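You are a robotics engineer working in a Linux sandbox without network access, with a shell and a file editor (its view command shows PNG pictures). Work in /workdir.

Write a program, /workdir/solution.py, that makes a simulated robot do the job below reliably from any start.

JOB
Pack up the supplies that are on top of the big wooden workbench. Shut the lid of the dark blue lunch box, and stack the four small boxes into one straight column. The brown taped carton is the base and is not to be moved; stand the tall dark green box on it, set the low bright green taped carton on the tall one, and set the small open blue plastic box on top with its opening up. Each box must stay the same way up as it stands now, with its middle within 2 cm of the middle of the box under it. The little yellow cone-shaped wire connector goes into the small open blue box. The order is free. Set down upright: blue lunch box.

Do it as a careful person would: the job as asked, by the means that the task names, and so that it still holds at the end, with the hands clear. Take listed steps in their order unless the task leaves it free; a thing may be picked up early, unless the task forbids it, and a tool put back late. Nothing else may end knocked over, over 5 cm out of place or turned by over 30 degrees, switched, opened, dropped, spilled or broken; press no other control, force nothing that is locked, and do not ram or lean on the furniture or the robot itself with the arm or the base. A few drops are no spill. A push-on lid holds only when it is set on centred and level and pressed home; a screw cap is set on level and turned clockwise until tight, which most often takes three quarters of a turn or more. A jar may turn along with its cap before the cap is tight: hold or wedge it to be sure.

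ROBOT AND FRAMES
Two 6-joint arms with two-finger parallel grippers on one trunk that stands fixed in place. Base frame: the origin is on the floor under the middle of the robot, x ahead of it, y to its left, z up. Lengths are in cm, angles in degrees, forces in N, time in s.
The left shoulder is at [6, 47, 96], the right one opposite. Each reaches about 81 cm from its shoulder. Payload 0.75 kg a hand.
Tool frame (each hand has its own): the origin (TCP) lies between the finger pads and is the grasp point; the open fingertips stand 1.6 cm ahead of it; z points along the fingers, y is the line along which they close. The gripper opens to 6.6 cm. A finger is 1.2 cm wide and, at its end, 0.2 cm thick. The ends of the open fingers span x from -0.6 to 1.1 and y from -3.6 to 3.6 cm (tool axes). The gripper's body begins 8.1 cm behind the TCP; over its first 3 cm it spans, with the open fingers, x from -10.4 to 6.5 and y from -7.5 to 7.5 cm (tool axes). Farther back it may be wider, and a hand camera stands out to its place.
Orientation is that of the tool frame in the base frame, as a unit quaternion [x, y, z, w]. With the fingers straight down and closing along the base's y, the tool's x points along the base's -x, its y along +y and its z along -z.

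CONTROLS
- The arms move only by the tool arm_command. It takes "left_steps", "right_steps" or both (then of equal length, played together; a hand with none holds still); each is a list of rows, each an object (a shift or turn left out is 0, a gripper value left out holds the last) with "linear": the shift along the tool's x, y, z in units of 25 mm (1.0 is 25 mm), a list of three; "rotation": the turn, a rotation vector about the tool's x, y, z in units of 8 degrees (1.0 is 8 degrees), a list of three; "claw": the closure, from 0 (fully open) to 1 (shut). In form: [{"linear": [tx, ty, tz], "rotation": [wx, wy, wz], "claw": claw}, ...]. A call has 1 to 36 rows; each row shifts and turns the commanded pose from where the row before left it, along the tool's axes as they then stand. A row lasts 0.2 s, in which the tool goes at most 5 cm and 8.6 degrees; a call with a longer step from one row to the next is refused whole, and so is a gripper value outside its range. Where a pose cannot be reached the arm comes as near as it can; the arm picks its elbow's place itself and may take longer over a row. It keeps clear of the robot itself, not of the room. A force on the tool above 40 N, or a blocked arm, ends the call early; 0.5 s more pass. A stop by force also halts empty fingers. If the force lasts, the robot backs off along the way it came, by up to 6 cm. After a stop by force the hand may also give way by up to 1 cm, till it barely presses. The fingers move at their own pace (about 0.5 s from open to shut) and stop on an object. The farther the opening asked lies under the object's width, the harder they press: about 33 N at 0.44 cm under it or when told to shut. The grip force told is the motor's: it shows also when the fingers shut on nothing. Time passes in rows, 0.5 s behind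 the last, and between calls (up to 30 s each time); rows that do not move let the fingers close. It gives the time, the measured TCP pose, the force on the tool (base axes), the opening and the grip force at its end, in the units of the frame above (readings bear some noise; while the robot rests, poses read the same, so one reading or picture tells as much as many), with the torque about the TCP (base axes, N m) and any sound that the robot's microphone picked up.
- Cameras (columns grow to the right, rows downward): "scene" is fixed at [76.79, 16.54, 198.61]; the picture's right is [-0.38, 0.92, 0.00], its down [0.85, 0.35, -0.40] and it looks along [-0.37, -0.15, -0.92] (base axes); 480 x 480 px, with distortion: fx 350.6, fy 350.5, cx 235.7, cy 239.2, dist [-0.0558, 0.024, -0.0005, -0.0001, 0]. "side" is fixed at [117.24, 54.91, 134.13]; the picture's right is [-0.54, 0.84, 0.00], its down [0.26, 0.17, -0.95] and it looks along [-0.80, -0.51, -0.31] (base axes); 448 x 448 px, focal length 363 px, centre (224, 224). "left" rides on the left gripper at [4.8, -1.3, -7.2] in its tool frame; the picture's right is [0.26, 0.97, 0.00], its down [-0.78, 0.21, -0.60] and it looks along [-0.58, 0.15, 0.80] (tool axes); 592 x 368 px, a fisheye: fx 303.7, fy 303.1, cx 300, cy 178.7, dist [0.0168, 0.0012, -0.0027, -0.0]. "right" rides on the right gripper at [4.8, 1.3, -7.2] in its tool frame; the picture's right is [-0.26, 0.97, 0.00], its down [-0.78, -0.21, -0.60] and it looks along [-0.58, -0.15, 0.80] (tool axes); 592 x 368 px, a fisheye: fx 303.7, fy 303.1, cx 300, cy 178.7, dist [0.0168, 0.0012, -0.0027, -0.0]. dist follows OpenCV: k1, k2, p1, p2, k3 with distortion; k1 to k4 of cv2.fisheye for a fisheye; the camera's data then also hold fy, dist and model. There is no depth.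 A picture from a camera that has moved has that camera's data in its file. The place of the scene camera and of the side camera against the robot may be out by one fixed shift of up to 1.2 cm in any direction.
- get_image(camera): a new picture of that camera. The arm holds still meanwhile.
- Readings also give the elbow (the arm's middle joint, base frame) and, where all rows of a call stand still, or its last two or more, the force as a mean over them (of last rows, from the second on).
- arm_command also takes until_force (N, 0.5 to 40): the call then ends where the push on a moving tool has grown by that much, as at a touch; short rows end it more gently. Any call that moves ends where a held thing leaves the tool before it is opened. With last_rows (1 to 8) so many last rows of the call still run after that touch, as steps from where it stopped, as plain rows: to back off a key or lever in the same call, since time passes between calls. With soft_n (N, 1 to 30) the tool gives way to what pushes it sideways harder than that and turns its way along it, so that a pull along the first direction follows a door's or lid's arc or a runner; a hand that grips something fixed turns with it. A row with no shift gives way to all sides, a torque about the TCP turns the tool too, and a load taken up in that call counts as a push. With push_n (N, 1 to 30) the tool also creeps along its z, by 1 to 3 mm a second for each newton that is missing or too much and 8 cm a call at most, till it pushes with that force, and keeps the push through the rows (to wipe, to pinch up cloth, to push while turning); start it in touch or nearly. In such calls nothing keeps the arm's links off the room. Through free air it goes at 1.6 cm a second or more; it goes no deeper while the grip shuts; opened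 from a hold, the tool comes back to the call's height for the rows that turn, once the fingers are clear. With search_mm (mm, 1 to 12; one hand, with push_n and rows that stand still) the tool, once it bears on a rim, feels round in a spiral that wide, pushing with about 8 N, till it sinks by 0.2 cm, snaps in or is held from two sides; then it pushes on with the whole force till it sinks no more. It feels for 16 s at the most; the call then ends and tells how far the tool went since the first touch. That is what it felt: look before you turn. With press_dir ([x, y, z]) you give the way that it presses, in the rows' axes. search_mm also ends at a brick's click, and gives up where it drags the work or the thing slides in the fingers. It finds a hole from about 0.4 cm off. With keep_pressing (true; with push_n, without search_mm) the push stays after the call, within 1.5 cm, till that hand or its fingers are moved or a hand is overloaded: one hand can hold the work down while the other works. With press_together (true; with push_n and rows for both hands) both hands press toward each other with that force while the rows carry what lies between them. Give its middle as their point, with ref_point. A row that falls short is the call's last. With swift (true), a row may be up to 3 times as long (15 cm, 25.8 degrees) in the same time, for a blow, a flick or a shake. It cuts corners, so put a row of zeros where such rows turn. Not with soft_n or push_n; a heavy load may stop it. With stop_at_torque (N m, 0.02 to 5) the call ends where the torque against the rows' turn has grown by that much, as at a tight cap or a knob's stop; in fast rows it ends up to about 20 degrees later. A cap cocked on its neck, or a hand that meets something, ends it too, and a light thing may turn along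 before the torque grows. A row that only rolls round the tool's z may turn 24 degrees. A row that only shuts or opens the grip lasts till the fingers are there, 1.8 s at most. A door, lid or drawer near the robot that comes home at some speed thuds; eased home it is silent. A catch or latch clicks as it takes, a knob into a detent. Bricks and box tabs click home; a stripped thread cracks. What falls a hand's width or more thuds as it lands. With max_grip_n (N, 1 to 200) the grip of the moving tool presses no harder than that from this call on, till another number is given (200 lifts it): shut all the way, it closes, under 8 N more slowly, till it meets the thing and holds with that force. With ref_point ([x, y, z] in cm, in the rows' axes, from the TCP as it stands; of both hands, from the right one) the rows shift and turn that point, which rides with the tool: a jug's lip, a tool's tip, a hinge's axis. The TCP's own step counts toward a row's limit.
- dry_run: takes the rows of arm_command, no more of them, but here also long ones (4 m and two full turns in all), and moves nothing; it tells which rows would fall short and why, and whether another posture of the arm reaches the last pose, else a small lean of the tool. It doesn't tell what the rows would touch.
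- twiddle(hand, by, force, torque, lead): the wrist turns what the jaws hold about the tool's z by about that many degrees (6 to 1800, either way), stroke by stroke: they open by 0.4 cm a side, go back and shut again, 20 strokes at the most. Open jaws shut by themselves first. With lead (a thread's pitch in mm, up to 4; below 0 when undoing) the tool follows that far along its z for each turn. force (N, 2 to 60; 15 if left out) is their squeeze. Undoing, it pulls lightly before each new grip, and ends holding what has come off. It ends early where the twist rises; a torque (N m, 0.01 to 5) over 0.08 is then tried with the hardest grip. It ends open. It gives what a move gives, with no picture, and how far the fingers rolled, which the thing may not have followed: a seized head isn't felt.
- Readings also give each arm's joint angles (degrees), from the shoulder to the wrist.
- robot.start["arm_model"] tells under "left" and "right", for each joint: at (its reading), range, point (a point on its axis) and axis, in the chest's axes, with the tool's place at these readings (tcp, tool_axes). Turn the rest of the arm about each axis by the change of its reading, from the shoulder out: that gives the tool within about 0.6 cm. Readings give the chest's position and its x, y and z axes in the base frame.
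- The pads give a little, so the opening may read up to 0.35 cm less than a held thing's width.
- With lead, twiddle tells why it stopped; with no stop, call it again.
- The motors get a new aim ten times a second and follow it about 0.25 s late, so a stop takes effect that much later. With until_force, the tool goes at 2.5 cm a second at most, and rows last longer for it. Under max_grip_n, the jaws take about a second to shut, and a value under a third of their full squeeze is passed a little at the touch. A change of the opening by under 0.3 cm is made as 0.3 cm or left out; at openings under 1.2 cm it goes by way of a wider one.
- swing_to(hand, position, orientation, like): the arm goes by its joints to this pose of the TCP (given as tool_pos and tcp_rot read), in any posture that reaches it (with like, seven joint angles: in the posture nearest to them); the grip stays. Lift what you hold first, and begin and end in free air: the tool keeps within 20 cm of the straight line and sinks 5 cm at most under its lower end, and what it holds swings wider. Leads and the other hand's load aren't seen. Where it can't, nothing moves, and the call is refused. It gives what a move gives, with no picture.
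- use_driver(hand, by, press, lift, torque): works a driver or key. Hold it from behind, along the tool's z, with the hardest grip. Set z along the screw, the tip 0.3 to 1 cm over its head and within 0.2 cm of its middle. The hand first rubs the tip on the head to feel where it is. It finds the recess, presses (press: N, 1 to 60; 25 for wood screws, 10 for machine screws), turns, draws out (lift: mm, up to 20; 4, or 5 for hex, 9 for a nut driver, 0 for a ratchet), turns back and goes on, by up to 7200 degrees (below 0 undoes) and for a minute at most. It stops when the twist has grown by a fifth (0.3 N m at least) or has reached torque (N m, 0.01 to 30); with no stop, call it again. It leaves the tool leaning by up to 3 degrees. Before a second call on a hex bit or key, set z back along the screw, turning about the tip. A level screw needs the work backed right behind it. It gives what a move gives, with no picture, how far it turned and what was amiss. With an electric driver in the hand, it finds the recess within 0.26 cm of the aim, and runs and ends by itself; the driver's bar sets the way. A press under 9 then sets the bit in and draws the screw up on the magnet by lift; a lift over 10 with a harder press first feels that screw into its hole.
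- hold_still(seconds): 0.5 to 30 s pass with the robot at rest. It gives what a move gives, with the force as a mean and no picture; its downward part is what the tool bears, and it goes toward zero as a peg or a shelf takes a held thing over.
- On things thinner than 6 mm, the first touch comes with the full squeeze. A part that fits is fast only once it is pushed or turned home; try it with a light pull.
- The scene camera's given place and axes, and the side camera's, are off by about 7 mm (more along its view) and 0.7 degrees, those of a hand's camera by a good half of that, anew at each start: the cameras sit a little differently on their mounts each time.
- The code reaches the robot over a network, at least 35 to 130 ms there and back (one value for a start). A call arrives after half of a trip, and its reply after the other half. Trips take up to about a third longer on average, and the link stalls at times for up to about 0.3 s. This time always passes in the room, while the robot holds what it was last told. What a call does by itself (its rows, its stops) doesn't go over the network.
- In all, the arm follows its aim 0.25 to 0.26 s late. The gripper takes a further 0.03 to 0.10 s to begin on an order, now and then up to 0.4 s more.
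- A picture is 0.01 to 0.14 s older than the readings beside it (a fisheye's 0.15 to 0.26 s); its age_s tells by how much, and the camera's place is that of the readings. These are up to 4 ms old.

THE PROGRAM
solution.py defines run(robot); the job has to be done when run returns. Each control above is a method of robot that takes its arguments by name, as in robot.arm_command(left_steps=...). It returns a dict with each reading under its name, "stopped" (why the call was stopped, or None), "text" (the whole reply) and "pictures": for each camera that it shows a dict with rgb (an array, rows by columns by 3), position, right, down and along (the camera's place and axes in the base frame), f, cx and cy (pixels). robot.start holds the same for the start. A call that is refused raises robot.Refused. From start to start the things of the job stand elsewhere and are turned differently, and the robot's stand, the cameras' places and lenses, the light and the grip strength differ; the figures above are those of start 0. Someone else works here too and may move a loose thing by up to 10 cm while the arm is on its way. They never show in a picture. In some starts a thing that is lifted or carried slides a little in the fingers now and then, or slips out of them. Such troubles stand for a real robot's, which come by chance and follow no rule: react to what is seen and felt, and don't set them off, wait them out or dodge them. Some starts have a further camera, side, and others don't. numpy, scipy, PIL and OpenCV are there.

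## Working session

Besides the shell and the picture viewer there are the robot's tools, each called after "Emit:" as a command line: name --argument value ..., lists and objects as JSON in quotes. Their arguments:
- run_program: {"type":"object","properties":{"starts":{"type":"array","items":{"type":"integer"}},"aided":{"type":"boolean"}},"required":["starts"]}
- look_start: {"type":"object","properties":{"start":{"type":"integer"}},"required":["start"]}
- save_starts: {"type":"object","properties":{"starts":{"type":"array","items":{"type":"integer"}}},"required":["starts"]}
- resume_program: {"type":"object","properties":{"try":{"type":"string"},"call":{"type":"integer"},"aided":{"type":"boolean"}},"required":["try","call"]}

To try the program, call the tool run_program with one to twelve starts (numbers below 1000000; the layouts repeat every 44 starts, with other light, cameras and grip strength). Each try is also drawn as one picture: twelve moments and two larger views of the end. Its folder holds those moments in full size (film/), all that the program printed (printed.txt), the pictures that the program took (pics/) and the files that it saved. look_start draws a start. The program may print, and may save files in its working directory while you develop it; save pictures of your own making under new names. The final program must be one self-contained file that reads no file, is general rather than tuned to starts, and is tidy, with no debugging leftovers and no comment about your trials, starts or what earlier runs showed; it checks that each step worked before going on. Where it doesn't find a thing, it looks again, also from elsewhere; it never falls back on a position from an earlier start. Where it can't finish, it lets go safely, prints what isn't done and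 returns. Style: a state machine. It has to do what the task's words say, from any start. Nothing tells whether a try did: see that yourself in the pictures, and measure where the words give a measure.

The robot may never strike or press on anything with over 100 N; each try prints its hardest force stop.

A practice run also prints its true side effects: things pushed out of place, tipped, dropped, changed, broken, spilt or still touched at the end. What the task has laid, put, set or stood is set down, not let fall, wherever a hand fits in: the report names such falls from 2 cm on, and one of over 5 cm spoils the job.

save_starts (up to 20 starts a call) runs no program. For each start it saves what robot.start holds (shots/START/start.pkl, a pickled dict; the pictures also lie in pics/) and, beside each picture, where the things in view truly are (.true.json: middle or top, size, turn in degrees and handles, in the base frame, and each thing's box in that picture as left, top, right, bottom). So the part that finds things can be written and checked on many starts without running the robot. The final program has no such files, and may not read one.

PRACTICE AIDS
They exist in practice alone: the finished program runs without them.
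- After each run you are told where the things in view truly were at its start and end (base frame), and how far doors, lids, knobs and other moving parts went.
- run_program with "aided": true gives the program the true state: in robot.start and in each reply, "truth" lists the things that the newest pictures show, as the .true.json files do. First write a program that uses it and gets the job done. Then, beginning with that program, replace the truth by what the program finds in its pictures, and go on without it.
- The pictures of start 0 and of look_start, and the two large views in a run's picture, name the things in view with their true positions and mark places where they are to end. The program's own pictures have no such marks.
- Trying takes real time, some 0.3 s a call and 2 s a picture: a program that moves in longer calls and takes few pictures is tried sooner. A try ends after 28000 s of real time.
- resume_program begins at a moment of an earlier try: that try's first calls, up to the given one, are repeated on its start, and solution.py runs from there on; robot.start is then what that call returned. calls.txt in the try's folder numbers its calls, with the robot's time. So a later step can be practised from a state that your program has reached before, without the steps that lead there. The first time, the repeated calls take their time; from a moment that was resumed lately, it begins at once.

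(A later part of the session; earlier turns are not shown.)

View /workdir/dev/m1.png

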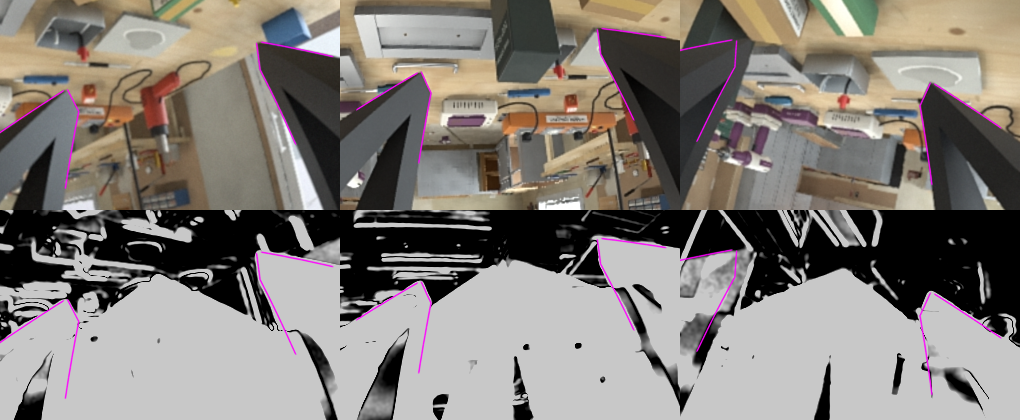

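```bash
cd /workdir/dev; ls; wc -l parts/*.py; cat mk.sh; cat parts/55_eyes.py
```

```text
a.png
a1.py
a2.py
a3.py
a4.py
a5.py
a6.py
a7.py
a8.py
b.png
b1.py
b2.py
b3.py
b4.py
b5.py
b6.py
b7.py
b8.py
b9.py
c.png
c1.py
c10.py
c11.py
c2.py
c3.py
c4.py
c5.py
c6.py
c7.py
c8.py
c9.py
cal0.pkl
cal1.pkl
calset.pkl
cam.py
cand0.pkl
cand1.pkl
core0.py
cstat.py
dbg.py
dbg_run.py
e1.py
e2.py
e3.py
e4.py
ed.py
f1.py
final_v1.py
final_v2.py
final_v3.py
final_v4.py
g1.py
g2.py
g7.py
h0.py
h1.npy
h1.py
h2.py
h3.py
h4.py
h5.py
h6.py
h7.py
h8.py
idx.pkl
k1.py
k2.py
k3.py
k4.py
k5.py
kin.py
lay.py
lg.sh
m1.png
m2.png
m3.png
mk.sh
mont.py
o0.txt
o1.txt
p0.txt
p1.txt
p2.txt
parts
parts_v1
parts_v10
parts_v2
parts_v3
parts_v4
parts_v5
parts_v6
parts_v7
parts_v8
parts_v9
pm.py
q1.py
q2.py
q3.py
q4.py
s1.py
s2.py
s3.py
s4.py
s5.py
s6.py
summ.py
td.py
vis.py
x1.py
x10.py
x11.py
x2.py
x3.py
x4.py
x5.py
x6.py
x7.py
x8.py
x9.py
z1.png
zoom.py
   116 parts/10_head.py
    16 parts/15_paint.py
   153 parts/20_shapes.py
   310 parts/30_view.py
   346 parts/40_arm.py
   124 parts/50_world.py
   197 parts/55_eyes.py
   393 parts/60_plan.py
   147 parts/65_route.py
   265 parts/70_skills.py
   172 parts/80_job.py
  2239 total
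#!/bin/bash
# mk.sh [experiment]  -> solution.py with debug tail
cd /workdir/dev; if [ -n "$1" ]; then cat parts/[1-8]*.py dbg.py $1 > ../solution.py; else cat parts/*.py dbg.py dbg_run.py > ../solution.py; fi; python3 -m py_compile ../solution.py && wc -l ../solution.py
def sound(fit):
    """Whether a fit can be trusted. Blur takes the more colour from a thing the smaller it shows."""
    fill = fit.fill * (1 + 4 / np.sqrt(fit.area + 10))
    least_fill = 0.35 if fit.outline > 0.8 and fit.area > 2000 else 0.52
    return fit.shown > 0.15 and fill > least_fill and fit.outline > 0.45 and fill * fit.outline > 0.32


def quality(fit):
    return fit.fill * fit.outline


class Eyes:
    """Takes the pictures and keeps the world in step with them."""

    STANDING_DOUBTS = [0.7, 0.7, 0.15, 0.5, 0.5, 4], [1.8, 1.8, 0.3, 1, 1, 12]
    HELD_DOUBTS = [0.8, 0.8, 0.8, 3, 3, 3], [1.8, 0.9, 2.2, 3, 14, 3]  # it slides only along the pads

    def __init__(self, robot, world):
        self.robot, self.world = robot, world
        self.calibrated = set()

    def picture(self, camera):
        return View(self.robot.get_image(camera=camera)["pictures"][camera], camera)

    def arms_in(self, view):
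        """What the arms hide in a view: their balls, grown to close the gaps between them."""
        arms = [arm for arm in self.world.arms if arm.side != view.camera]
        return np.concatenate([arm.balls_at(arm.joints) for arm in arms]) + [0, 0, 0, 1.0]

    def hand_view(self, arm):
        """A picture by the hand's camera, with the fingers masked."""
        if arm not in self.calibrated:
            self.calibrate(arm)
        view = self.picture(arm.side)
        arm.read_tool(view.pose @ inverse(arm.given_mount))  # an arm at rest may creep
        view.pose = arm.pose @ arm.mount
        pixels = view.pixels(carry(inverse(arm.mount), finger_edges(arm.opening, 6))).astype(np.int32)
        for step, side in itertools.product(range(5), range(2)):
            cv2.fillConvexPoly(view.open, cv2.convexHull(np.vstack(pixels[step:step + 2, :, side])), 0)
        view.open = cv2.erode(view.open, np.ones((11, 11)))
        return view

    def calibrate(self, arm):
        """Find how an empty hand's camera sits on its mount from where it shows the fingertips."""
        arm.set_opening(0, max_grip_n=10)
        shut = self.picture(arm.side)
        arm.set_opening(WIDE_OPEN)
        view = self.picture(arm.side)
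        view.mark_fingers(shut)
        view.pose = arm.given_mount
        fit = Fit(view, fingertips(arm.opening), np.eye(4), np.zeros(6),
                  np.diag([0.45, 0.45, 0.45, 0.3, 0.3, 0.3]), arm.given_mount[:3, 3]).solve()
        if fit.outline < 0.8 or fit.fill < 0.75:
            raise Trouble(f"the {arm.side} hand's camera does not show its fingers clearly")
        arm.mount = fit.camera
        self.calibrated.add(arm)

    @staticmethod
    def blobs(view, thing, count=3):
        """The places on the bench where a patch of the thing's colour and size shows best."""
        places = grid(*[np.arange(*ends, 0.5) for ends in WORK_AREA], [BENCH + thing.size[2] * 0.7])
        points = carry(inverse(view.pose), places)
        width = thing.size[:2].mean()
        blur = width * view.focal[0] / np.percentile(norm(points), 25) / 4
        match = view.matches[thing.paints].max(0) * view.open
        peaks = cv2.GaussianBlur(match, (0, 0), blur) - cv2.GaussianBlur(match, (0, 0), 2.5 * blur)
        scores = view.sample(peaks, view.pixels(points).reshape(-1, 4, 2)).ravel()
        while count and scores.max() > 0.08:
            best = places[scores.argmax()]
            yield np.r_[best[:2], BENCH + thing.size[2] / 2]
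            scores[norm(places - best) < 0.7 * width + 1] = 0
            count -= 1

    def find(self, view, thing, balls):
        """Search the whole bench for a thing; the fit, or None."""
        spread, fits = 0.12 * thing.size[:2].mean() + 0.2, []
        for place in self.blobs(view, thing):
            fits += [Fit(view, thing.shape, pose_of(place, turn(2, yaw)), [spread, spread, 0, 0, 0, 20],
                         blocks=self.world.blocks(thing), balls=balls).sketch() for yaw in (0, 60, -60)]
            fits = [fit for fit in fits
                    if sound(fit) and fit.shown > 0.4 and fit.outline > 0.5 and not fit.is_grey()]
            if any(quality(fit) > 0.6 for fit in fits):
                break
        return max(fits, key=quality, default=None)

    def locate(self, view, thing, balls, insist):
        """Look for a thing where it is believed to be, then elsewhere; whether it is accounted for.

        A thing whose place is hidden counts as there, unless we insist on seeing it.
        After repeated failures the whole bench is searched for a clearly better match.
        """
        for doubt in () if thing.pose is None else (0.7, 2.0):
            fit = Fit(view, thing.shape, thing.pose, [doubt, doubt, 0, 0, 0, 7 * doubt],
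                      blocks=self.world.blocks(thing), balls=balls).judge()
            if fit.shown < 0.5 and not insist:
                return True
            fit = fit.sketch()
            if sound(fit):
                doubted = self.world.setbacks > 1 and thing not in self.world.pile[1:]
                rival = doubted and self.find(view, thing, balls)
                if rival and rival.merit() > fit.merit() + 0.3:
                    thing.pose = rival.pose
                elif doubt * norm(fit.state) > 1.1:
                    thing.pose = fit.pose
                return True
        fit = self.find(view, thing, balls)
        if fit:
            thing.pose = fit.pose
        return fit is not None

    def read_lid(self, view, balls):
        """Tell from the lunch box's outline how far its lid stands open."""
        box, scores = self.world.lunch_box, {}
        for angle in (0, 80, LID_OPEN):
            fit = Fit(view, lunch_box(angle), box.pose, [1, 1, 0, 0, 0, 5],
                      blocks=self.world.blocks(box), balls=balls).sketch()
            scores[angle] = quality(fit) * fit.fill ** 2 * fit.area
        self.world.set_lid(max(scores, key=scores.get))

    def survey(self, view, things, insist_on=()):
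        """Bring the places of these things up to date; those that are missing."""
        world, balls = self.world, self.arms_in(view)
        if world.lunch_box in things and world.lunch_box.pose is not None and not world.latched:
            self.read_lid(view, balls)
        things = sorted(things, key=lambda thing: 0 if thing.pose is None else -thing.middle[2])
        missing = [thing for thing in things if thing not in world.pile[:-1]
                   and not self.locate(view, thing, balls, thing in insist_on)]
        corners = [thing.corners() for thing in things if thing not in missing]
        world.front = min([world.front] + [points[:, 0].min() - 0.5 for points in corners])
        return missing

    def holds_connector(self, view):
        """Whether yellow shows through the open box's mouth, in its blue shade."""
        box = self.world.open_box
        mouth = grid(*[cells(length - 1, 0.2) for length in box.size[:2]], [box.size[2] / 2])
        pixels = view.pixels(carry(inverse(view.pose) @ box.pose, mouth))
        _, green, blue = view.sample(view.rgb * view.open[..., None], pixels[None])[0].T
        return (blue < 0.9 * green - 1).sum() > 3

    def sight(self, arm, thing):
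        """Fit a thing in the hand camera's picture and learn from it where the hand truly is."""
        view, camera_doubt = self.hand_view(arm), arm.camera_doubt()
        blocks = self.world.blocks(thing) + [(hand.pose @ hand.grip, hand.load.size)
                                             for hand in self.world.arms if hand.load]

        def fit_of(shape, turn_doubt=1):
            return Fit(view, shape, thing.pose, [0.1, 0.1, 0, 0, 0, turn_doubt], camera_doubt,
                       arm.pose[:3, 3], blocks, self.arms_in(view)).solve()

        fit = fit_of(thing.shape)
        if thing is self.world.connector and fit.outline < 0.75:
            lying = {yaw: fit_of(winged_cone(yaw), 15) for yaw in range(0, 360, 45)}
            yaw = max(lying, key=lambda yaw: lying[yaw].merit())
            yaw += heading((inverse(thing.pose) @ lying[yaw].pose)[:3, 0])
            fit = max(fit, fit_of(winged_cone()), fit_of(winged_cone(yaw)),
                      key=lambda fit: fit.merit() + 3 * fit.fill)
        if not sound(fit) or norm(fit.state) > 5.5:
            return False
        thing.pose, thing.shape = fit.pose, fit.shape
        arm.correct(fit.camera @ inverse(arm.mount), camera_doubt @ fit.covariance[-6:, -6:] @ camera_doubt.T)
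        return True

    def measure(self, view, box, guess):
        """A box's pose by a hand's camera whose place is known, or None.

        The wider doubt is used only where it explains the picture clearly better.
        """
        doubt, wider_doubt = self.STANDING_DOUBTS if box in self.world.standing() else self.HELD_DOUBTS

        def fit_with(doubt):
            return Fit(view, box.shape, guess, doubt, blocks=self.world.blocks(box),
                       balls=self.arms_in(view)).solve()

        fit = fit_with(doubt)
        if not sound(fit) or fit.outline < 0.88:
            wider = fit_with(wider_doubt)
            if not sound(fit) or wider.merit() > fit.merit() + 0.12:
                fit = wider
        return fit.pose if sound(fit) else None

    def gauge(self, arm, box, believed):
        """Where a box is, by one picture of this hand's camera and by what was believed.

        The picture tells little about distance, so that is mostly kept unless the box has moved.
        """
        view = self.hand_view(arm)
        seen = self.measure(view, box, believed)
        if seen is None:
            raise Trouble(f"the {box.name} does not show where it should be")
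        ray = believed[:3, 3] - view.pose[:3, 3]
        along = np.outer(ray, ray) / (ray @ ray)
        miss = between(believed, seen)
        if norm(miss[:3] - along @ miss[:3]) < 1.5 and norm(miss[:3]) < 2.5 and norm(miss[3:]) < 8:
            miss = np.r_[miss[:3] - 0.65 * along @ miss[:3], 0.35 * miss[3:] + 0.65 * along @ miss[3:]]
        return twist(miss, believed[:3, 3]) @ believed
```

```bash
cd /workdir/dev; cat parts/30_view.py; cat q4.py
```

```text
# ------------------------------------------------------------------------------------ seeing

WOOD_TINT = np.array([0.12, -0.25])


def camera_pose(picture):
    axes = Rotation.from_matrix(np.transpose([picture[key] for key in ("right", "down", "along")]))
    return pose_of(picture["position"], axes.as_matrix())


class View:
    """One picture, with its camera and how well each pixel matches each paint."""

    def __init__(self, picture, camera=None):
        self.camera, self.pose = camera, camera_pose(picture)
        self.focal = np.array([picture["f"], picture.get("fy", picture["f"])])
        self.centre = np.array([picture["cx"], picture["cy"]])
        self.fisheye = picture.get("model") == "fisheye"
        self.distortion = np.array(picture.get("dist", np.zeros(5)), float)
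        self.rgb = np.asarray(picture["rgb"], np.float32)
        self.opponent = cv2.GaussianBlur(self.rgb, (0, 0), 0.6) @ np.float32(
            [[0.33, 2.0, 0.0], [0.34, -2.0, 1.3], [0.33, 0.0, -1.3]])
        self.matches = self.match_paints()
        self.open = np.ones(self.rgb.shape[:2], np.float32)

    def match_paints(self):
        """Colours are taken as log ratios, with the bare wood in the picture as the reference."""
        logs = np.log(cv2.GaussianBlur(self.rgb, (0, 0), 1.0 if self.fisheye else 0.6) + 4)
        red, blue, light = logs[..., 0] - logs[..., 1], logs[..., 2] - logs[..., 1], logs[..., 1]
        tint, level = WOOD_TINT, 5.0
        for reach in (0.09, 0.05, 0.04):
            wood = (np.abs(red - tint[0]) < reach) & (np.abs(blue - tint[1]) < reach + 0.02)
            wood &= light > 4.6
            if wood.mean() > 0.03:
                tint, level = np.median([red[wood], blue[wood]], axis=1), np.median(light[wood])
        red, blue, light = red + WOOD_TINT[0] - tint[0], blue + WOOD_TINT[1] - tint[1], light - level
        grey = ramp(np.hypot(red - 0.03, blue + 0.04), 0.15, 0.09)
        match = np.zeros((len(Paint),) + red.shape, np.float32)
        match[Paint.BLUE] = (ramp(red, -0.08, -0.2) * ramp(blue, -0.02, 0.1)
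                             * ramp(red + 0.8 * blue, 0.04, -0.04))
        match[Paint.NAVY] = (ramp(blue, 0.08, 0.2) * ramp(red, 0.0, -0.05)
                             * ramp(red + 0.8 * blue, -0.04, 0.04))
        match[Paint.GREEN] = ramp(red, 0.0, -0.14) * ramp(blue, -0.1, -0.18)
        match[Paint.DARK] = (ramp(light, -0.15, -0.45) * ramp(red, 0.03, -0.06) * ramp(red, -0.3, -0.2)
                             * ramp(blue, 0.12, 0.04) * ramp(blue, -0.26, -0.18))
        match[Paint.YELLOW] = ramp(blue, -0.48, -0.62) * ramp(red, 0.32, 0.24) * ramp(red, -0.05, 0.03)
        match[Paint.BROWN] = (ramp(red, 0.12, 0.18) * ramp(red, 0.36, 0.3)
                              * ramp(blue, -0.2, -0.28) * ramp(blue, -0.56, -0.46))
        match[Paint.TAPE] = np.maximum(
            ramp(blue - red * 0.5, -0.42, -0.52) * ramp(red, 0.02, 0.1) * ramp(red, 0.32, 0.26),
            0.5 * ramp(light, 0.15, 0.3))
        match[Paint.GREEN_SIDE] = np.maximum(match[Paint.GREEN], 0.7 * grey)
        match[Paint.BROWN_SIDE] = np.maximum(match[Paint.BROWN], 0.7 * grey)
        cool = ramp(red, 0.02, -0.03) * ramp(red, -0.22, -0.15) * ramp(np.abs(blue + 0.04), 0.14, 0.08)
        teal = ramp(red, -0.04, -0.1) * ramp(red, -0.35, -0.28) * ramp(np.abs(blue), 0.16, 0.1)
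        match[Paint.GLOSSY_DARK] = np.max([match[Paint.DARK], 0.8 * cool * ramp(light, 0.6, -0.1),
                                           0.8 * teal * ramp(light, 0.15, -0.15), 0.55 * grey,
                                           0.55 * ramp(light, -0.3, -0.55) * ramp(blue, 0.12, 0.04)], axis=0)
        glare = (ramp(light, -0.3, -0.05) * ramp(blue, -0.07, -0.02) * ramp(red, 0.01, -0.03)
                 * ramp(red, -0.3, -0.2) * (0.65 + 0.3 * ramp(blue - red, 0.04, 0.16)))
        match[Paint.GLOSSY_BLUE] = np.maximum(match[Paint.BLUE], glare)
        return match

    def mark_fingers(self, before):
        """Take for the fingers whatever differs from a picture in which they stood elsewhere."""
        gain = np.median((self.rgb + 4) / (before.rgb + 4))
        moved = ramp(norm(cv2.GaussianBlur(self.opponent - gain * before.opponent, (0, 0), 1.2)), 8, 20)
        self.matches[Paint.FINGER], self.matches[Paint.BEHIND_FINGER] = moved, 1 - moved

    def pixels(self, points):
        """Where points given in the camera's frame show."""
        k = self.distortion
        if self.fisheye:
            radius = norm(points[..., :2])[..., None] + 1e-9
            angle = np.arctan2(radius, points[..., 2:])
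            square = angle * angle
            bent = angle * (1 + square * (k[0] + square * (k[1] + square * (k[2] + square * k[3]))))
            flat = points[..., :2] * np.where(angle < 1.6, bent, angle) / radius
        else:
            flat = points[..., :2] / np.maximum(points[..., 2:], 1e-3)
            square = (flat * flat).sum(-1, keepdims=True)
            skew = k[[3, 2]] * square + 2 * flat * (flat @ k[[3, 2]])[..., None]
            flat = flat * (1 + square * (k[0] + square * (k[1] + square * k[4]))) + skew
        return flat * self.focal + self.centre

    @staticmethod
    def sample(image, pixels):
        """The image's values at rows of pixels; zero outside it."""
        pixels = np.clip(pixels, -9, 9999).astype(np.float32)
        return cv2.remap(image, pixels[..., 0], pixels[..., 1], cv2.INTER_LINEAR)

    def cover(self, shape, relative, chosen):
        """Per pose of the shape in the camera's frame: the area of its patches that matches
        their paint, and the area of them that shows at all (both in pixels)."""
        points = carry(relative, shape.points[chosen])
        normals = shape.normals[chosen] @ np.swapaxes(relative[..., :3, :3], -1, -2)
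        facing = np.maximum(-(normals * points).sum(-1), 0) / norm(points) ** 3
        pixels = self.pixels(points)
        areas = facing * shape.areas[chosen] * self.focal.prod() * self.sample(self.open, pixels)
        matching = np.zeros(len(relative))
        for paint in np.unique(shape.paints[chosen]):
            mine = shape.paints[chosen] == paint
            matching += (self.sample(self.matches[paint], pixels[:, mine]) * areas[:, mine]).sum(-1)
        return matching, areas.sum(-1)


def hidden_behind(eye, points, blocks, balls):
    """Which points are hidden from the eye by blocks (pose, size) or balls (x, y, z, radius)."""
    hidden = np.zeros(len(points), bool)
    for pose, size in blocks:
        origin = carry(inverse(pose), eye[None])
        rays = carry(inverse(pose), points) - origin + 1e-9
        ends = (np.multiply.outer([-0.5, 0.5], size)[:, None] - origin) / rays
        enter, leave = ends.min(0).max(-1), ends.max(0).min(-1)
        hidden |= (enter < leave) & (leave > 0) & (enter < 0.995)
    if len(balls):
        rays, middles = points - eye, balls[:, :3] - eye
        nearest = np.clip(rays @ middles.T / norm(rays)[:, None] ** 2, 0, 1)
        hidden |= (norm(nearest[..., None] * rays[:, None] - middles) < balls[:, 3]).any(-1)
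    return hidden


class Fit:
    """The pose of a shape that best explains a view.

    Both the shape and the camera may be off from where they are thought to be. `doubt` holds the
    standard deviations of the shape's shift and turn along its own axes; `camera_doubt` is the
    square root of the covariance of the camera's shift and turn about `pivot`.
    """

    def __init__(self, view, shape, guess, doubt, camera_doubt=np.zeros((6, 0)), pivot=np.zeros(3),
                 blocks=(), balls=()):
        self.view, self.shape, self.guess, self.pivot = view, shape, guess, pivot
        self.camera_guess, self.blocks, self.balls = view.pose, blocks, balls
        own_doubt = np.kron(np.eye(2), guess[:3, :3]) * doubt
        self.doubt = block_diag(own_doubt[:, np.array(doubt) > 0], camera_doubt)
        self.state = np.zeros(self.doubt.shape[1])
        self.covariance = np.eye(len(self.state))
        self.area = self.fill = self.shown = self.outline = self.edges = 0.0

    def poses(self, states):
        """The shape's and the camera's poses for states counted in standard deviations."""
        values = states @ self.doubt.T
        return (twist(values[..., :6], self.guess[:3, 3]) @ self.guess,
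                twist(values[..., 6:], self.pivot) @ self.camera_guess)

    def relative(self, states):
        pose, camera = self.poses(states)
        return inverse(camera) @ pose

    @property
    def pose(self):
        return self.poses(self.state)[0]

    @property
    def camera(self):
        return self.poses(self.state)[1]

    def unhidden(self, points):
        pose, camera = self.poses(self.state)
        return ~hidden_behind(camera[:3, 3], carry(pose, points), self.blocks, self.balls)

    def patches_in_sight(self, most):
        eye = inverse(self.relative(self.state))[:3, 3]
        rays = eye - self.shape.points
        facing = (rays * self.shape.normals).sum(-1) > -0.15 * norm(rays)
        chosen = np.flatnonzero(facing & self.unhidden(self.shape.points))
        return np.sort(RANDOM.permutation(chosen)[:most])

    def search(self, rounds=12, tries=300, bar=0.5):
        """Random search for the pose whose patches cover the most colour that matches above a bar."""
        spread = np.eye(len(self.state)) * 1.3
        for step in range(rounds):
            chosen = self.patches_in_sight(400 if step < rounds - 3 else 1000)
            if len(chosen) < 10:
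                break
            states = self.state + RANDOM.normal(size=(tries * (1 if step else 4), len(spread))) @ spread
            matching, area = self.view.cover(self.shape, self.relative(states), chosen)
            score = (matching - bar * area) / (area.max() + 1) - 0.001 * (states ** 2).sum(-1)
            best = states[np.argsort(score)[-tries // 10:]]
            offsets = best - self.state
            spread = np.linalg.cholesky(0.7 * offsets.T @ offsets / len(best) * (0.6 if step else 0.4)
                                        + 0.35 * spread.T @ spread).T
            self.state = best[-tries // 20:].mean(0)
        return self.judge()

    def judge(self):
        """fill: how much of what shows has the right colour; shown: how much of the shape shows."""
        relative = self.relative(self.state)
        points = carry(relative, self.shape.points)
        facing = np.maximum(-(self.shape.normals @ relative[:3, :3].T * points).sum(-1), 0)
        whole = (facing / norm(points) ** 3 * self.shape.areas).sum() * self.view.focal.prod()
        chosen = self.patches_in_sight(None)
        self.area = self.fill = self.shown = 0.0
        if len(chosen):
            matching, area = self.view.cover(self.shape, relative[None], chosen)
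            self.area, self.fill, self.shown = area[0], matching[0] / (area[0] + 1), area[0] / (whole + 1)
        return self

    def is_grey(self):
        """Whether the fill is mostly owed to the allowance for gloss, which grey metal passes for."""
        matt = copy.copy(self)
        matt.shape = copy.copy(self.shape)
        matt.shape.paints = np.where(self.shape.paints == Paint.GLOSSY_DARK, Paint.DARK, self.shape.paints)
        return matt.judge().fill < 0.55 * self.fill

    def edge_samples(self):
        """Points on the edges in sight, their directions, a point on the painted side of each,
        the paint, and whether it is a crease between two faces in sight."""
        eye = inverse(self.relative(self.state))[:3, 3]
        rows = []
        for edge in self.shape.edges:
            middle, along = edge.middle, edge.half / norm(edge.half)
            ray = (eye - middle) / norm(eye - middle)
            seen = [ray @ face for face in edge.faces]
            crease = len(seen) == 2 and min(seen) > 0.04
            if max(seen) < 0.04 or (crease and edge.radius):
                continue
            if crease:
                middle = middle + edge.crease_shift
            elif edge.radius:
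                aside = np.cross(along, ray) / norm(np.cross(along, ray))
                middle = middle + edge.radius * (edge.inward - aside * np.sign(aside @ edge.inward))
            count = int(np.clip(norm(edge.half) * self.view.focal[0] / norm(eye - middle) / 1.5, 3, 30))
            for point in middle + np.outer(cells(1.85, 1.85 / count), edge.half):
                rows.append((point, along, edge.inward, edge.paint, crease))
        if not rows:
            return None
        columns = [np.array(column) for column in zip(*rows)]
        pixels = self.view.pixels(carry(self.relative(self.state), columns[0]))
        keep = self.unhidden(columns[0]) & (self.view.sample(self.view.open, pixels[None])[0] > 0.99)
        return [column[keep] for column in columns] if keep.sum() > 8 else None

    def find_edges(self, samples, reach):
        """Across each sample: the outward normal, where the picture's edge lies, and its weight."""
        points, along, inside, paints, creases = samples
        view, relative = self.view, self.relative(self.state)
        here, ahead, within = (view.pixels(carry(relative, points + step * 0.05))
                               for step in (0, along, inside))
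        tangent = (ahead - here) / (norm(ahead - here)[:, None] + 1e-9)
        normal = tangent[:, ::-1] * [1, -1]
        normal *= np.where(((within - here) * normal).sum(-1) > 0, -1, 1)[:, None]
        offsets = np.arange(-reach, reach + 0.1, 0.5)
        line = here[:, None] + offsets[:, None] * normal[:, None]
        normals, tangents = normal[:, None], tangent[:, None]
        step = sum(view.sample(view.opponent, line + normals + side * tangents)
                   - view.sample(view.opponent, line - normals + side * tangents)
                   for side in (-1.5, 0, 1.5)) / 3
        strength = norm(step)
        painted = np.zeros_like(strength)
        for paint in np.unique(paints):
            mine = paints == paint
            inner, outer = (view.sample(view.matches[paint], (line + side * normals)[mine])
                            for side in (-2, 2.5))
            painted[mine] = np.where(creases[mine, None], (inner + outer) / 3, inner * (1 - 0.6 * outer))
        clear = np.minimum(*(view.sample(view.open, line + side * normals) for side in (-2, 2))) > 0.99
        peak = (strength >= np.roll(strength, 1, 1)) & (strength >= np.roll(strength, -1, 1))
        worth = strength / (strength + 12) * ramp(strength, 3, 7) * (0.1 + painted) * peak * clear
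        worth[:, [0, -1]] = 0
        best = np.clip((worth * np.exp(-(offsets / reach) ** 2)).argmax(1), 1, len(offsets) - 2)
        before, top, after = (strength[np.arange(len(best)), best + i] for i in (-1, 0, 1))
        fine = np.clip(0.25 * (after - before) / (2 * top - before - after + 1e-6), -0.5, 0.5)
        found = here + (offsets[best] + fine)[:, None] * normal
        return normal, found, worth[np.arange(len(best)), best]

    def polish(self, reaches=(8, 6, 4, 3, 2, 2)):
        """Gauss-Newton steps that lay the shape's edges on the picture's."""
        size = len(self.state)
        for reach in reaches:
            samples = self.edge_samples()
            if samples is None:
                self.outline = self.edges = 0.0
                break
            normal, found, worth = self.find_edges(samples, reach)
            for _ in range(3):
                states = self.state + np.r_[np.zeros((1, size)), 0.01 * np.eye(size)]
                misses = ((self.view.pixels(carry(self.relative(states), samples[0])) - found)
                          * normal).sum(-1)
                slopes, miss = (misses[1:] - misses[0]) / 0.01, misses[0]
                weights = worth / (1 + (miss / (0.3 * reach)) ** 2) ** 2
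                self.covariance = np.linalg.inv((slopes * weights) @ slopes.T + np.eye(size))
                self.state = self.state - self.covariance @ (slopes @ (weights * miss) + self.state)
            met, outer = (np.abs(miss) < 1.2) & (worth > 0.12), ~samples[4]
            self.outline, self.edges = met[outer].sum() / max(outer.sum(), 1), met.mean()
        return self.judge()

    def sketch(self):
        """A quick fit, for things that show small."""
        fits = [copy.copy(self).search(8, 120, bar).polish((3, 2, 2)) for bar in (0.5, 0.7)]
        return max(*fits, copy.copy(self).polish((4, 3, 2, 2)), key=Fit.merit)

    def solve(self):
        """The best fit from the guess, from searches, and from random steps off the best so far."""
        best = copy.copy(self).polish((10, 10, 8, 6, 4, 3, 2, 2))
        for attempt in range(24):
            fit, reach = copy.copy(self), (8, 14, 18)[attempt % 3]
            if attempt < 6:
                fit.search(bar=(0.5, 0.85)[attempt % 2])
            else:
                fit.state = best.state * RANDOM.uniform(0.5, 1) + RANDOM.normal(size=len(fit.state)) * 0.7
            best = max(best, fit.polish((reach, reach, 8, 6, 4, 3, 2, 2)), key=Fit.merit)
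            if best.edges > 0.9 - 0.01 * attempt and best.fill > 0.6:
                break
        return best

    def merit(self):
        """For choosing among fits from the same guess."""
        return self.edges * (1 + self.fill) - 0.005 * self.state @ self.state


from q2 import *
def pairs():
    for d in sorted(glob.glob('/workdir/runs/061_start*')):
        for side in('left','right'):
            fs=sorted(glob.glob(f'{d}/pics/*_{side}.png'))[1:]
            yield d[18:],side,list(zip(fs[::2],fs[1::2]))
def cal(a,b,side):
    v=view_of(b,side); v.mark_fingers(view_of(a,side)); return mk(v,6.6,side,(.45,.45,.45,.3,.3,.3)).solve()
if __name__=='__main__':
  tiles=[]
  for run,side,ps in pairs():
    fl=[cal(a,b,side) for a,b in ps]; T=np.array([tips(f.view,f.camera) for f in fl]); med=np.median(T,0)
    print(run,side,' | '.join('o%.2f f%.2f e%4.1f'%(f.outline,f.fill,norm(t-med).max()) for f,t in zip(fl,T)))
    for f,t in zip(fl,T):
        if f.outline<.8 or f.fill<.75 or norm(t-med).max()>3:
            im=f.view.rgb.astype(np.uint8); m=np.dstack([f.view.matches[Paint.FINGER]*200]*3).astype(np.uint8); drawfit(im,f); drawfit(m,f); tiles.append(np.vstack([im[60:270,130:470],m[60:270,130:470]]))
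  if tiles: cv2.imwrite('m1.png',np.hstack(tiles[:4])[...,::-1])
```

```bash
cd /workdir/dev; cat parts/10_head.py parts/15_paint.py parts/20_shapes.py
```

```text
"""Shut the lunch box, put the wire connector into the open box and stack the four boxes.

The scene camera gives the layout. A hand's own camera lines its fingers up with what it grips,
and the other hand's camera watches each box on to the column. Boxes that the stacking arm
cannot reach are passed to it by way of the bench.

Lengths are in cm, angles in degrees, forces in N. A pose is a 4 x 4 matrix in the base frame.
"""
import contextlib
import copy
import itertools
from collections import Counter
from dataclasses import dataclass
from enum import Enum, IntEnum, auto

import cv2
import numpy as np
from scipy.linalg import block_diag
from scipy.spatial.transform import Rotation

BENCH = 90.0
WORK_AREA = ((40.0, 82.0), (-64.0, 66.0))
CLUTTER_X = 77.0
X, Y, Z = np.eye(3)
RANDOM = np.random.default_rng(0)


class Trouble(Exception):
    """A step did not work out."""


class Stopped(Trouble):
    """The robot ended a move early."""


# ---------------------------------------------------------------------------------- geometry

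def turn(axis, degrees):
    """Rotation matrices about axis 0, 1 or 2."""
    angle = np.radians(np.asarray(degrees, float))
    i, j = (axis + 1) % 3, (axis + 2) % 3
    matrix = np.zeros(angle.shape + (3, 3))
    matrix[..., axis, axis] = 1
    matrix[..., i, i] = matrix[..., j, j] = np.cos(angle)
    matrix[..., j, i], matrix[..., i, j] = np.sin(angle), -np.sin(angle)
    return matrix


def pose_of(position=(0, 0, 0), axes=np.eye(3)):
    position = np.asarray(position, float)
    pose = np.zeros(np.broadcast_shapes(position.shape[:-1], axes.shape[:-2]) + (4, 4))
    pose[..., :3, :3], pose[..., :3, 3], pose[..., 3, 3] = axes, position, 1
    return pose


def inverse(pose):
    axes = np.swapaxes(pose[..., :3, :3], -1, -2)
    return pose_of(-(axes @ pose[..., :3, 3:])[..., 0], axes)


def carry(pose, points):
    """Points given in a pose's frame, in the frame around it."""
    return points @ np.swapaxes(pose[..., :3, :3], -1, -2) + pose[..., None, :3, 3]


def shifted(pose, shift):
    return pose_of(shift) @ pose


def twist(values, pivot):
    """The motion by a shift and a rotation vector (six values) about a pivot."""
    axes = Rotation.from_rotvec(values[..., 3:].reshape(-1, 3), degrees=True).as_matrix()
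    axes = axes.reshape(values.shape[:-1] + (3, 3))
    return pose_of(values[..., :3] + pivot - axes @ pivot, axes)


def between(start, end):
    """The shift and the rotation vector, in base axes, from one pose to another."""
    turned = Rotation.from_matrix(end[:3, :3] @ start[:3, :3].T).as_rotvec(degrees=True)
    return np.r_[end[:3, 3] - start[:3, 3], turned]


def wrap(angle, period=360):
    return (angle + period / 2) % period - period / 2


def heading(vector):
    return np.degrees(np.arctan2(vector[..., 1], vector[..., 0]))


def lean(pose):
    return np.degrees(np.arccos(np.clip(pose[..., 2, 2], -1, 1)))


def norm(vectors):
    return np.sqrt((np.asarray(vectors) ** 2).sum(-1))


def grid(*ranges):
    return np.stack(np.meshgrid(*ranges, indexing="ij"), -1).reshape(-1, len(ranges))


def cells(length, spacing):
    """The middles of equal cells that fill a length centred on zero."""
    count = max(1, round(length / spacing))
    return (np.arange(count) + 0.5) * length / count - length / 2


def resampled(rows, places, new_places):
    return np.transpose([np.interp(new_places, places, column) for column in rows.T])


def ramp(values, zero, one):
    return np.clip((values - zero) / (one - zero), 0, 1)


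class Paint(IntEnum):
    BLUE = 0
    NAVY = 1
    GREEN = 2
    DARK = 3
    YELLOW = 4
    BROWN = 5
    TAPE = 6
    GREEN_SIDE = 7
    BROWN_SIDE = 8
    GLOSSY_DARK = 9
    GLOSSY_BLUE = 10
    FINGER = 11
    BEHIND_FINGER = 12


# ------------------------------------------------------------------------------------ shapes

@dataclass
class Edge:
    """A straight edge, where two faces meet or where two paints meet on one face."""
    middle: np.ndarray
    half: np.ndarray
    faces: tuple
    paint: Paint
    inward: np.ndarray
    radius: float = 0.0
    crease_shift: np.ndarray = 0.0


class Shape:
    """What a camera sees of a thing: small coloured patches of its surface, and its edges."""

    def __init__(self, size):
        self.size = np.array(size, float)
        self.points, self.normals = np.zeros((0, 3)), np.zeros((0, 3))
        self.areas, self.paints = np.zeros(0), np.zeros(0, int)
        self.edges = []

    def add_patches(self, points, normals, area, paints):
        count = len(points)
        self.points = np.r_[self.points, points]
        self.normals = np.r_[self.normals, np.broadcast_to(normals, (count, 3))]
        self.areas = np.r_[self.areas, np.broadcast_to(area, count)]
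        self.paints = np.r_[self.paints, np.broadcast_to(paints, count)]

    def add_block(self, size, paint_at, spacing, pose=np.eye(4)):
        """The six faces of a block; paint_at(points, normal) tells their colours."""
        size = np.array(size, float)
        for axis, side in itertools.product(range(3), (-1, 1)):
            ranges = [cells(length, spacing) for length in size]
            ranges[axis] = [side * size[axis] / 2]
            points, normal = grid(*ranges), side * np.eye(3)[axis]
            self.add_patches(carry(pose, points), pose[:3, :3] @ normal,
                             size.prod() / size[axis] / len(points), paint_at(points, normal))

    def add_prism(self, ring, height, paint, spacing, pose, taper=1.0):
        """A solid on a convex ring of floor points; its top is the ring shrunk to `taper`."""
        low, high = carry(pose, ring), carry(pose, ring * taper + Z * height)
        axis, foot, head = pose[:3, 2], low.mean(0), high.mean(0)
        sides = np.cross(np.roll(low, -1, 0) - low, high - low)
        normals = sides / norm(sides)[:, None]
        for i, j in zip(range(-1, len(ring) - 1), range(len(ring))):
            length = norm(low[j] - low[i])
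            for near, far, normal in (((low[i], low[j]), (high[i], high[j]), normals[i]),
                                      ((low[i], low[j]), (foot, foot), -axis),
                                      ((high[i], high[j]), (head, head), axis)):
                depth = norm(np.cross(far[0] - near[0], near[1] - near[0])) / norm(near[1] - near[0])
                u, v = grid(cells(1, spacing / length) + 0.5, cells(1, spacing / depth) + 0.5).T[..., None]
                points = (1 - v) * (near[0] + u * (near[1] - near[0])) + v * (far[0] + u * (far[1] - far[0]))
                widths = (1 - v[:, 0]) * norm(near[1] - near[0]) + v[:, 0] * norm(far[1] - far[0])
                self.add_patches(points, normal, widths * depth / len(points), paint)
            for a, b, other, radius in ((low[i], low[j], -axis, 0), (high[i], high[j], axis, 0),
                                        (low[j], high[j], normals[j], 1e-6)):
                self.edges.append(Edge((a + b) / 2, (b - a) / 2, (normals[i], other), paint,
                                       -normals[i] - other, radius))

    def add_outline(self, paint, corner=0.0, wall=0.0):
        """The twelve edges; upright ones may be rounded, and an open top has walls."""
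        for axis, a, b in itertools.product(range(3), (-1, 1), (-1, 1)):
            along, first, second = np.roll(np.eye(3), -axis, 0) * [[1], [a], [b]]
            outward = first + second
            self.edges.append(Edge(outward * self.size / 2, along * (self.size / 2 - corner),
                                   (first, second), paint, -outward, corner * (axis == 2),
                                   -wall * (outward - Z) * (outward[2] > 0)))


def plain_box(size, paint, corner, wall=0.0):
    shape = Shape(size)
    shape.add_block(size, lambda points, normal: paint, 0.7)
    shape.add_outline(paint, corner, wall)
    return shape


def taped_carton(size, paint, labelled, tape_width, tape_drop):
    """Tape runs along the top and down both ends; either long side may bear the label."""
    length, _, height = size

    def paint_at(points, normal):
        taped = (np.abs(points[:, 1]) < tape_width / 2) & (points[:, 2] > height / 2 - tape_drop)
        return np.where(taped, Paint.TAPE, labelled if normal[1] else paint)

    shape = Shape(size)
    shape.add_block(size, paint_at, 0.55)
    shape.add_outline(paint)
    for side in (-1, 1):
        across = side * Y * tape_width / 2
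        shape.edges.append(Edge(across + Z * height / 2, X * length / 2, (Z,), paint, side * Y))
        for end in (-X, X):
            middle = end * length / 2 + across + Z * (height - tape_drop) / 2
            shape.edges.append(Edge(middle, Z * tape_drop / 2, (end,), paint, side * Y))
        middle = side * X * length / 2 + Z * (height / 2 - tape_drop)
        shape.edges.append(Edge(middle, Y * tape_width / 2, (side * X,), paint, -Z))
    return shape


def rounded(length, width, radius, steps):
    """The ring of floor points of a rectangle with round corners, anticlockwise."""
    return np.array([turn(2, 90 * corner + angle) @ X * radius
                     + np.sign(turn(2, 90 * corner + 45) @ X) * [length / 2 - radius, width / 2 - radius, 0]
                     for corner in range(4) for angle in cells(90, 90 / steps) + 45])


def winged_cone(lying_towards=None):
    """The connector, on its wide end or on its side with its tip towards a heading."""
    shape, frame = Shape((2.4, 1.5, 2.4)), np.eye(4)
    if lying_towards is not None:
        frame = pose_of(-0.6 * Z, turn(2, lying_towards) @ turn(1, 98) @ turn(2, 90))
    shape.add_prism(rounded(1.5, 1.5, 0.75, 3), 2.4, Paint.YELLOW, 0.2, frame @ pose_of(-1.2 * Z), 0.55)
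    for side in (-1, 1):
        shape.add_block((0.52, 0.2, 1.0), lambda points, normal: Paint.YELLOW, 0.2,
                        frame @ pose_of((side * 0.94, 0, -0.45)))
    return shape


def fingertips(opening):
    """The outline of the fingers' ends as the hand's own camera sees it, in the tool frame."""
    shape = Shape((2.6, opening, 2.8))
    for side in (-1, 1):
        corners = (np.array([(1.39, 1.31, -1.2), (0.81, 0.16, 1.6), (0.81, 0, 1.6), (-0.17, 0, 1.6),
                             (-1.18, 0.28, -1.2)]) + Y * opening / 2) * [1, side, 1]
        middle = corners.mean(0)
        for a, b in corners[[(0, 1), (2, 3), (3, 4)], :]:
            shape.edges.append(Edge((a + b) / 2, (b - a) / 2, (X - Z,), Paint.FINGER, middle - (a + b) / 2))
            for share, paint in itertools.product((0.1, 0.25, 0.5), (Paint.FINGER, Paint.BEHIND_FINGER)):
                rim = np.linspace(a, b, 12)
                points = rim + (share if paint is Paint.FINGER else -share) * (middle - rim)
                shape.add_patches(points, X - Z, 0.05, paint)
    return shape


LUNCH_BOX_SIZE = np.array([13.9, 21.1, 4.3])
LID_THICKNESS, LID_OPEN = 2.4, 105
HINGE = np.array([-7.1, 0.0, 2.25])


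def lid_pose(angle):
    """The lid's frame in the lunch box's: its origin is the middle of the lid's underside."""
    return pose_of(HINGE, turn(1, -angle)) @ pose_of(-HINGE * X)


def lunch_box(angle):
    shape = Shape(LUNCH_BOX_SIZE)
    ring = rounded(*LUNCH_BOX_SIZE[:2] + 0.4, 2.2, 2)
    rim_downwards = pose_of(LUNCH_BOX_SIZE * Z / 2, turn(0, 180))
    shape.add_prism(ring, LUNCH_BOX_SIZE[2], Paint.NAVY, 1.2, rim_downwards, 0.9)
    shape.add_prism(ring, LID_THICKNESS, Paint.NAVY, 1.2, lid_pose(angle), 0.92)
    return shape
```

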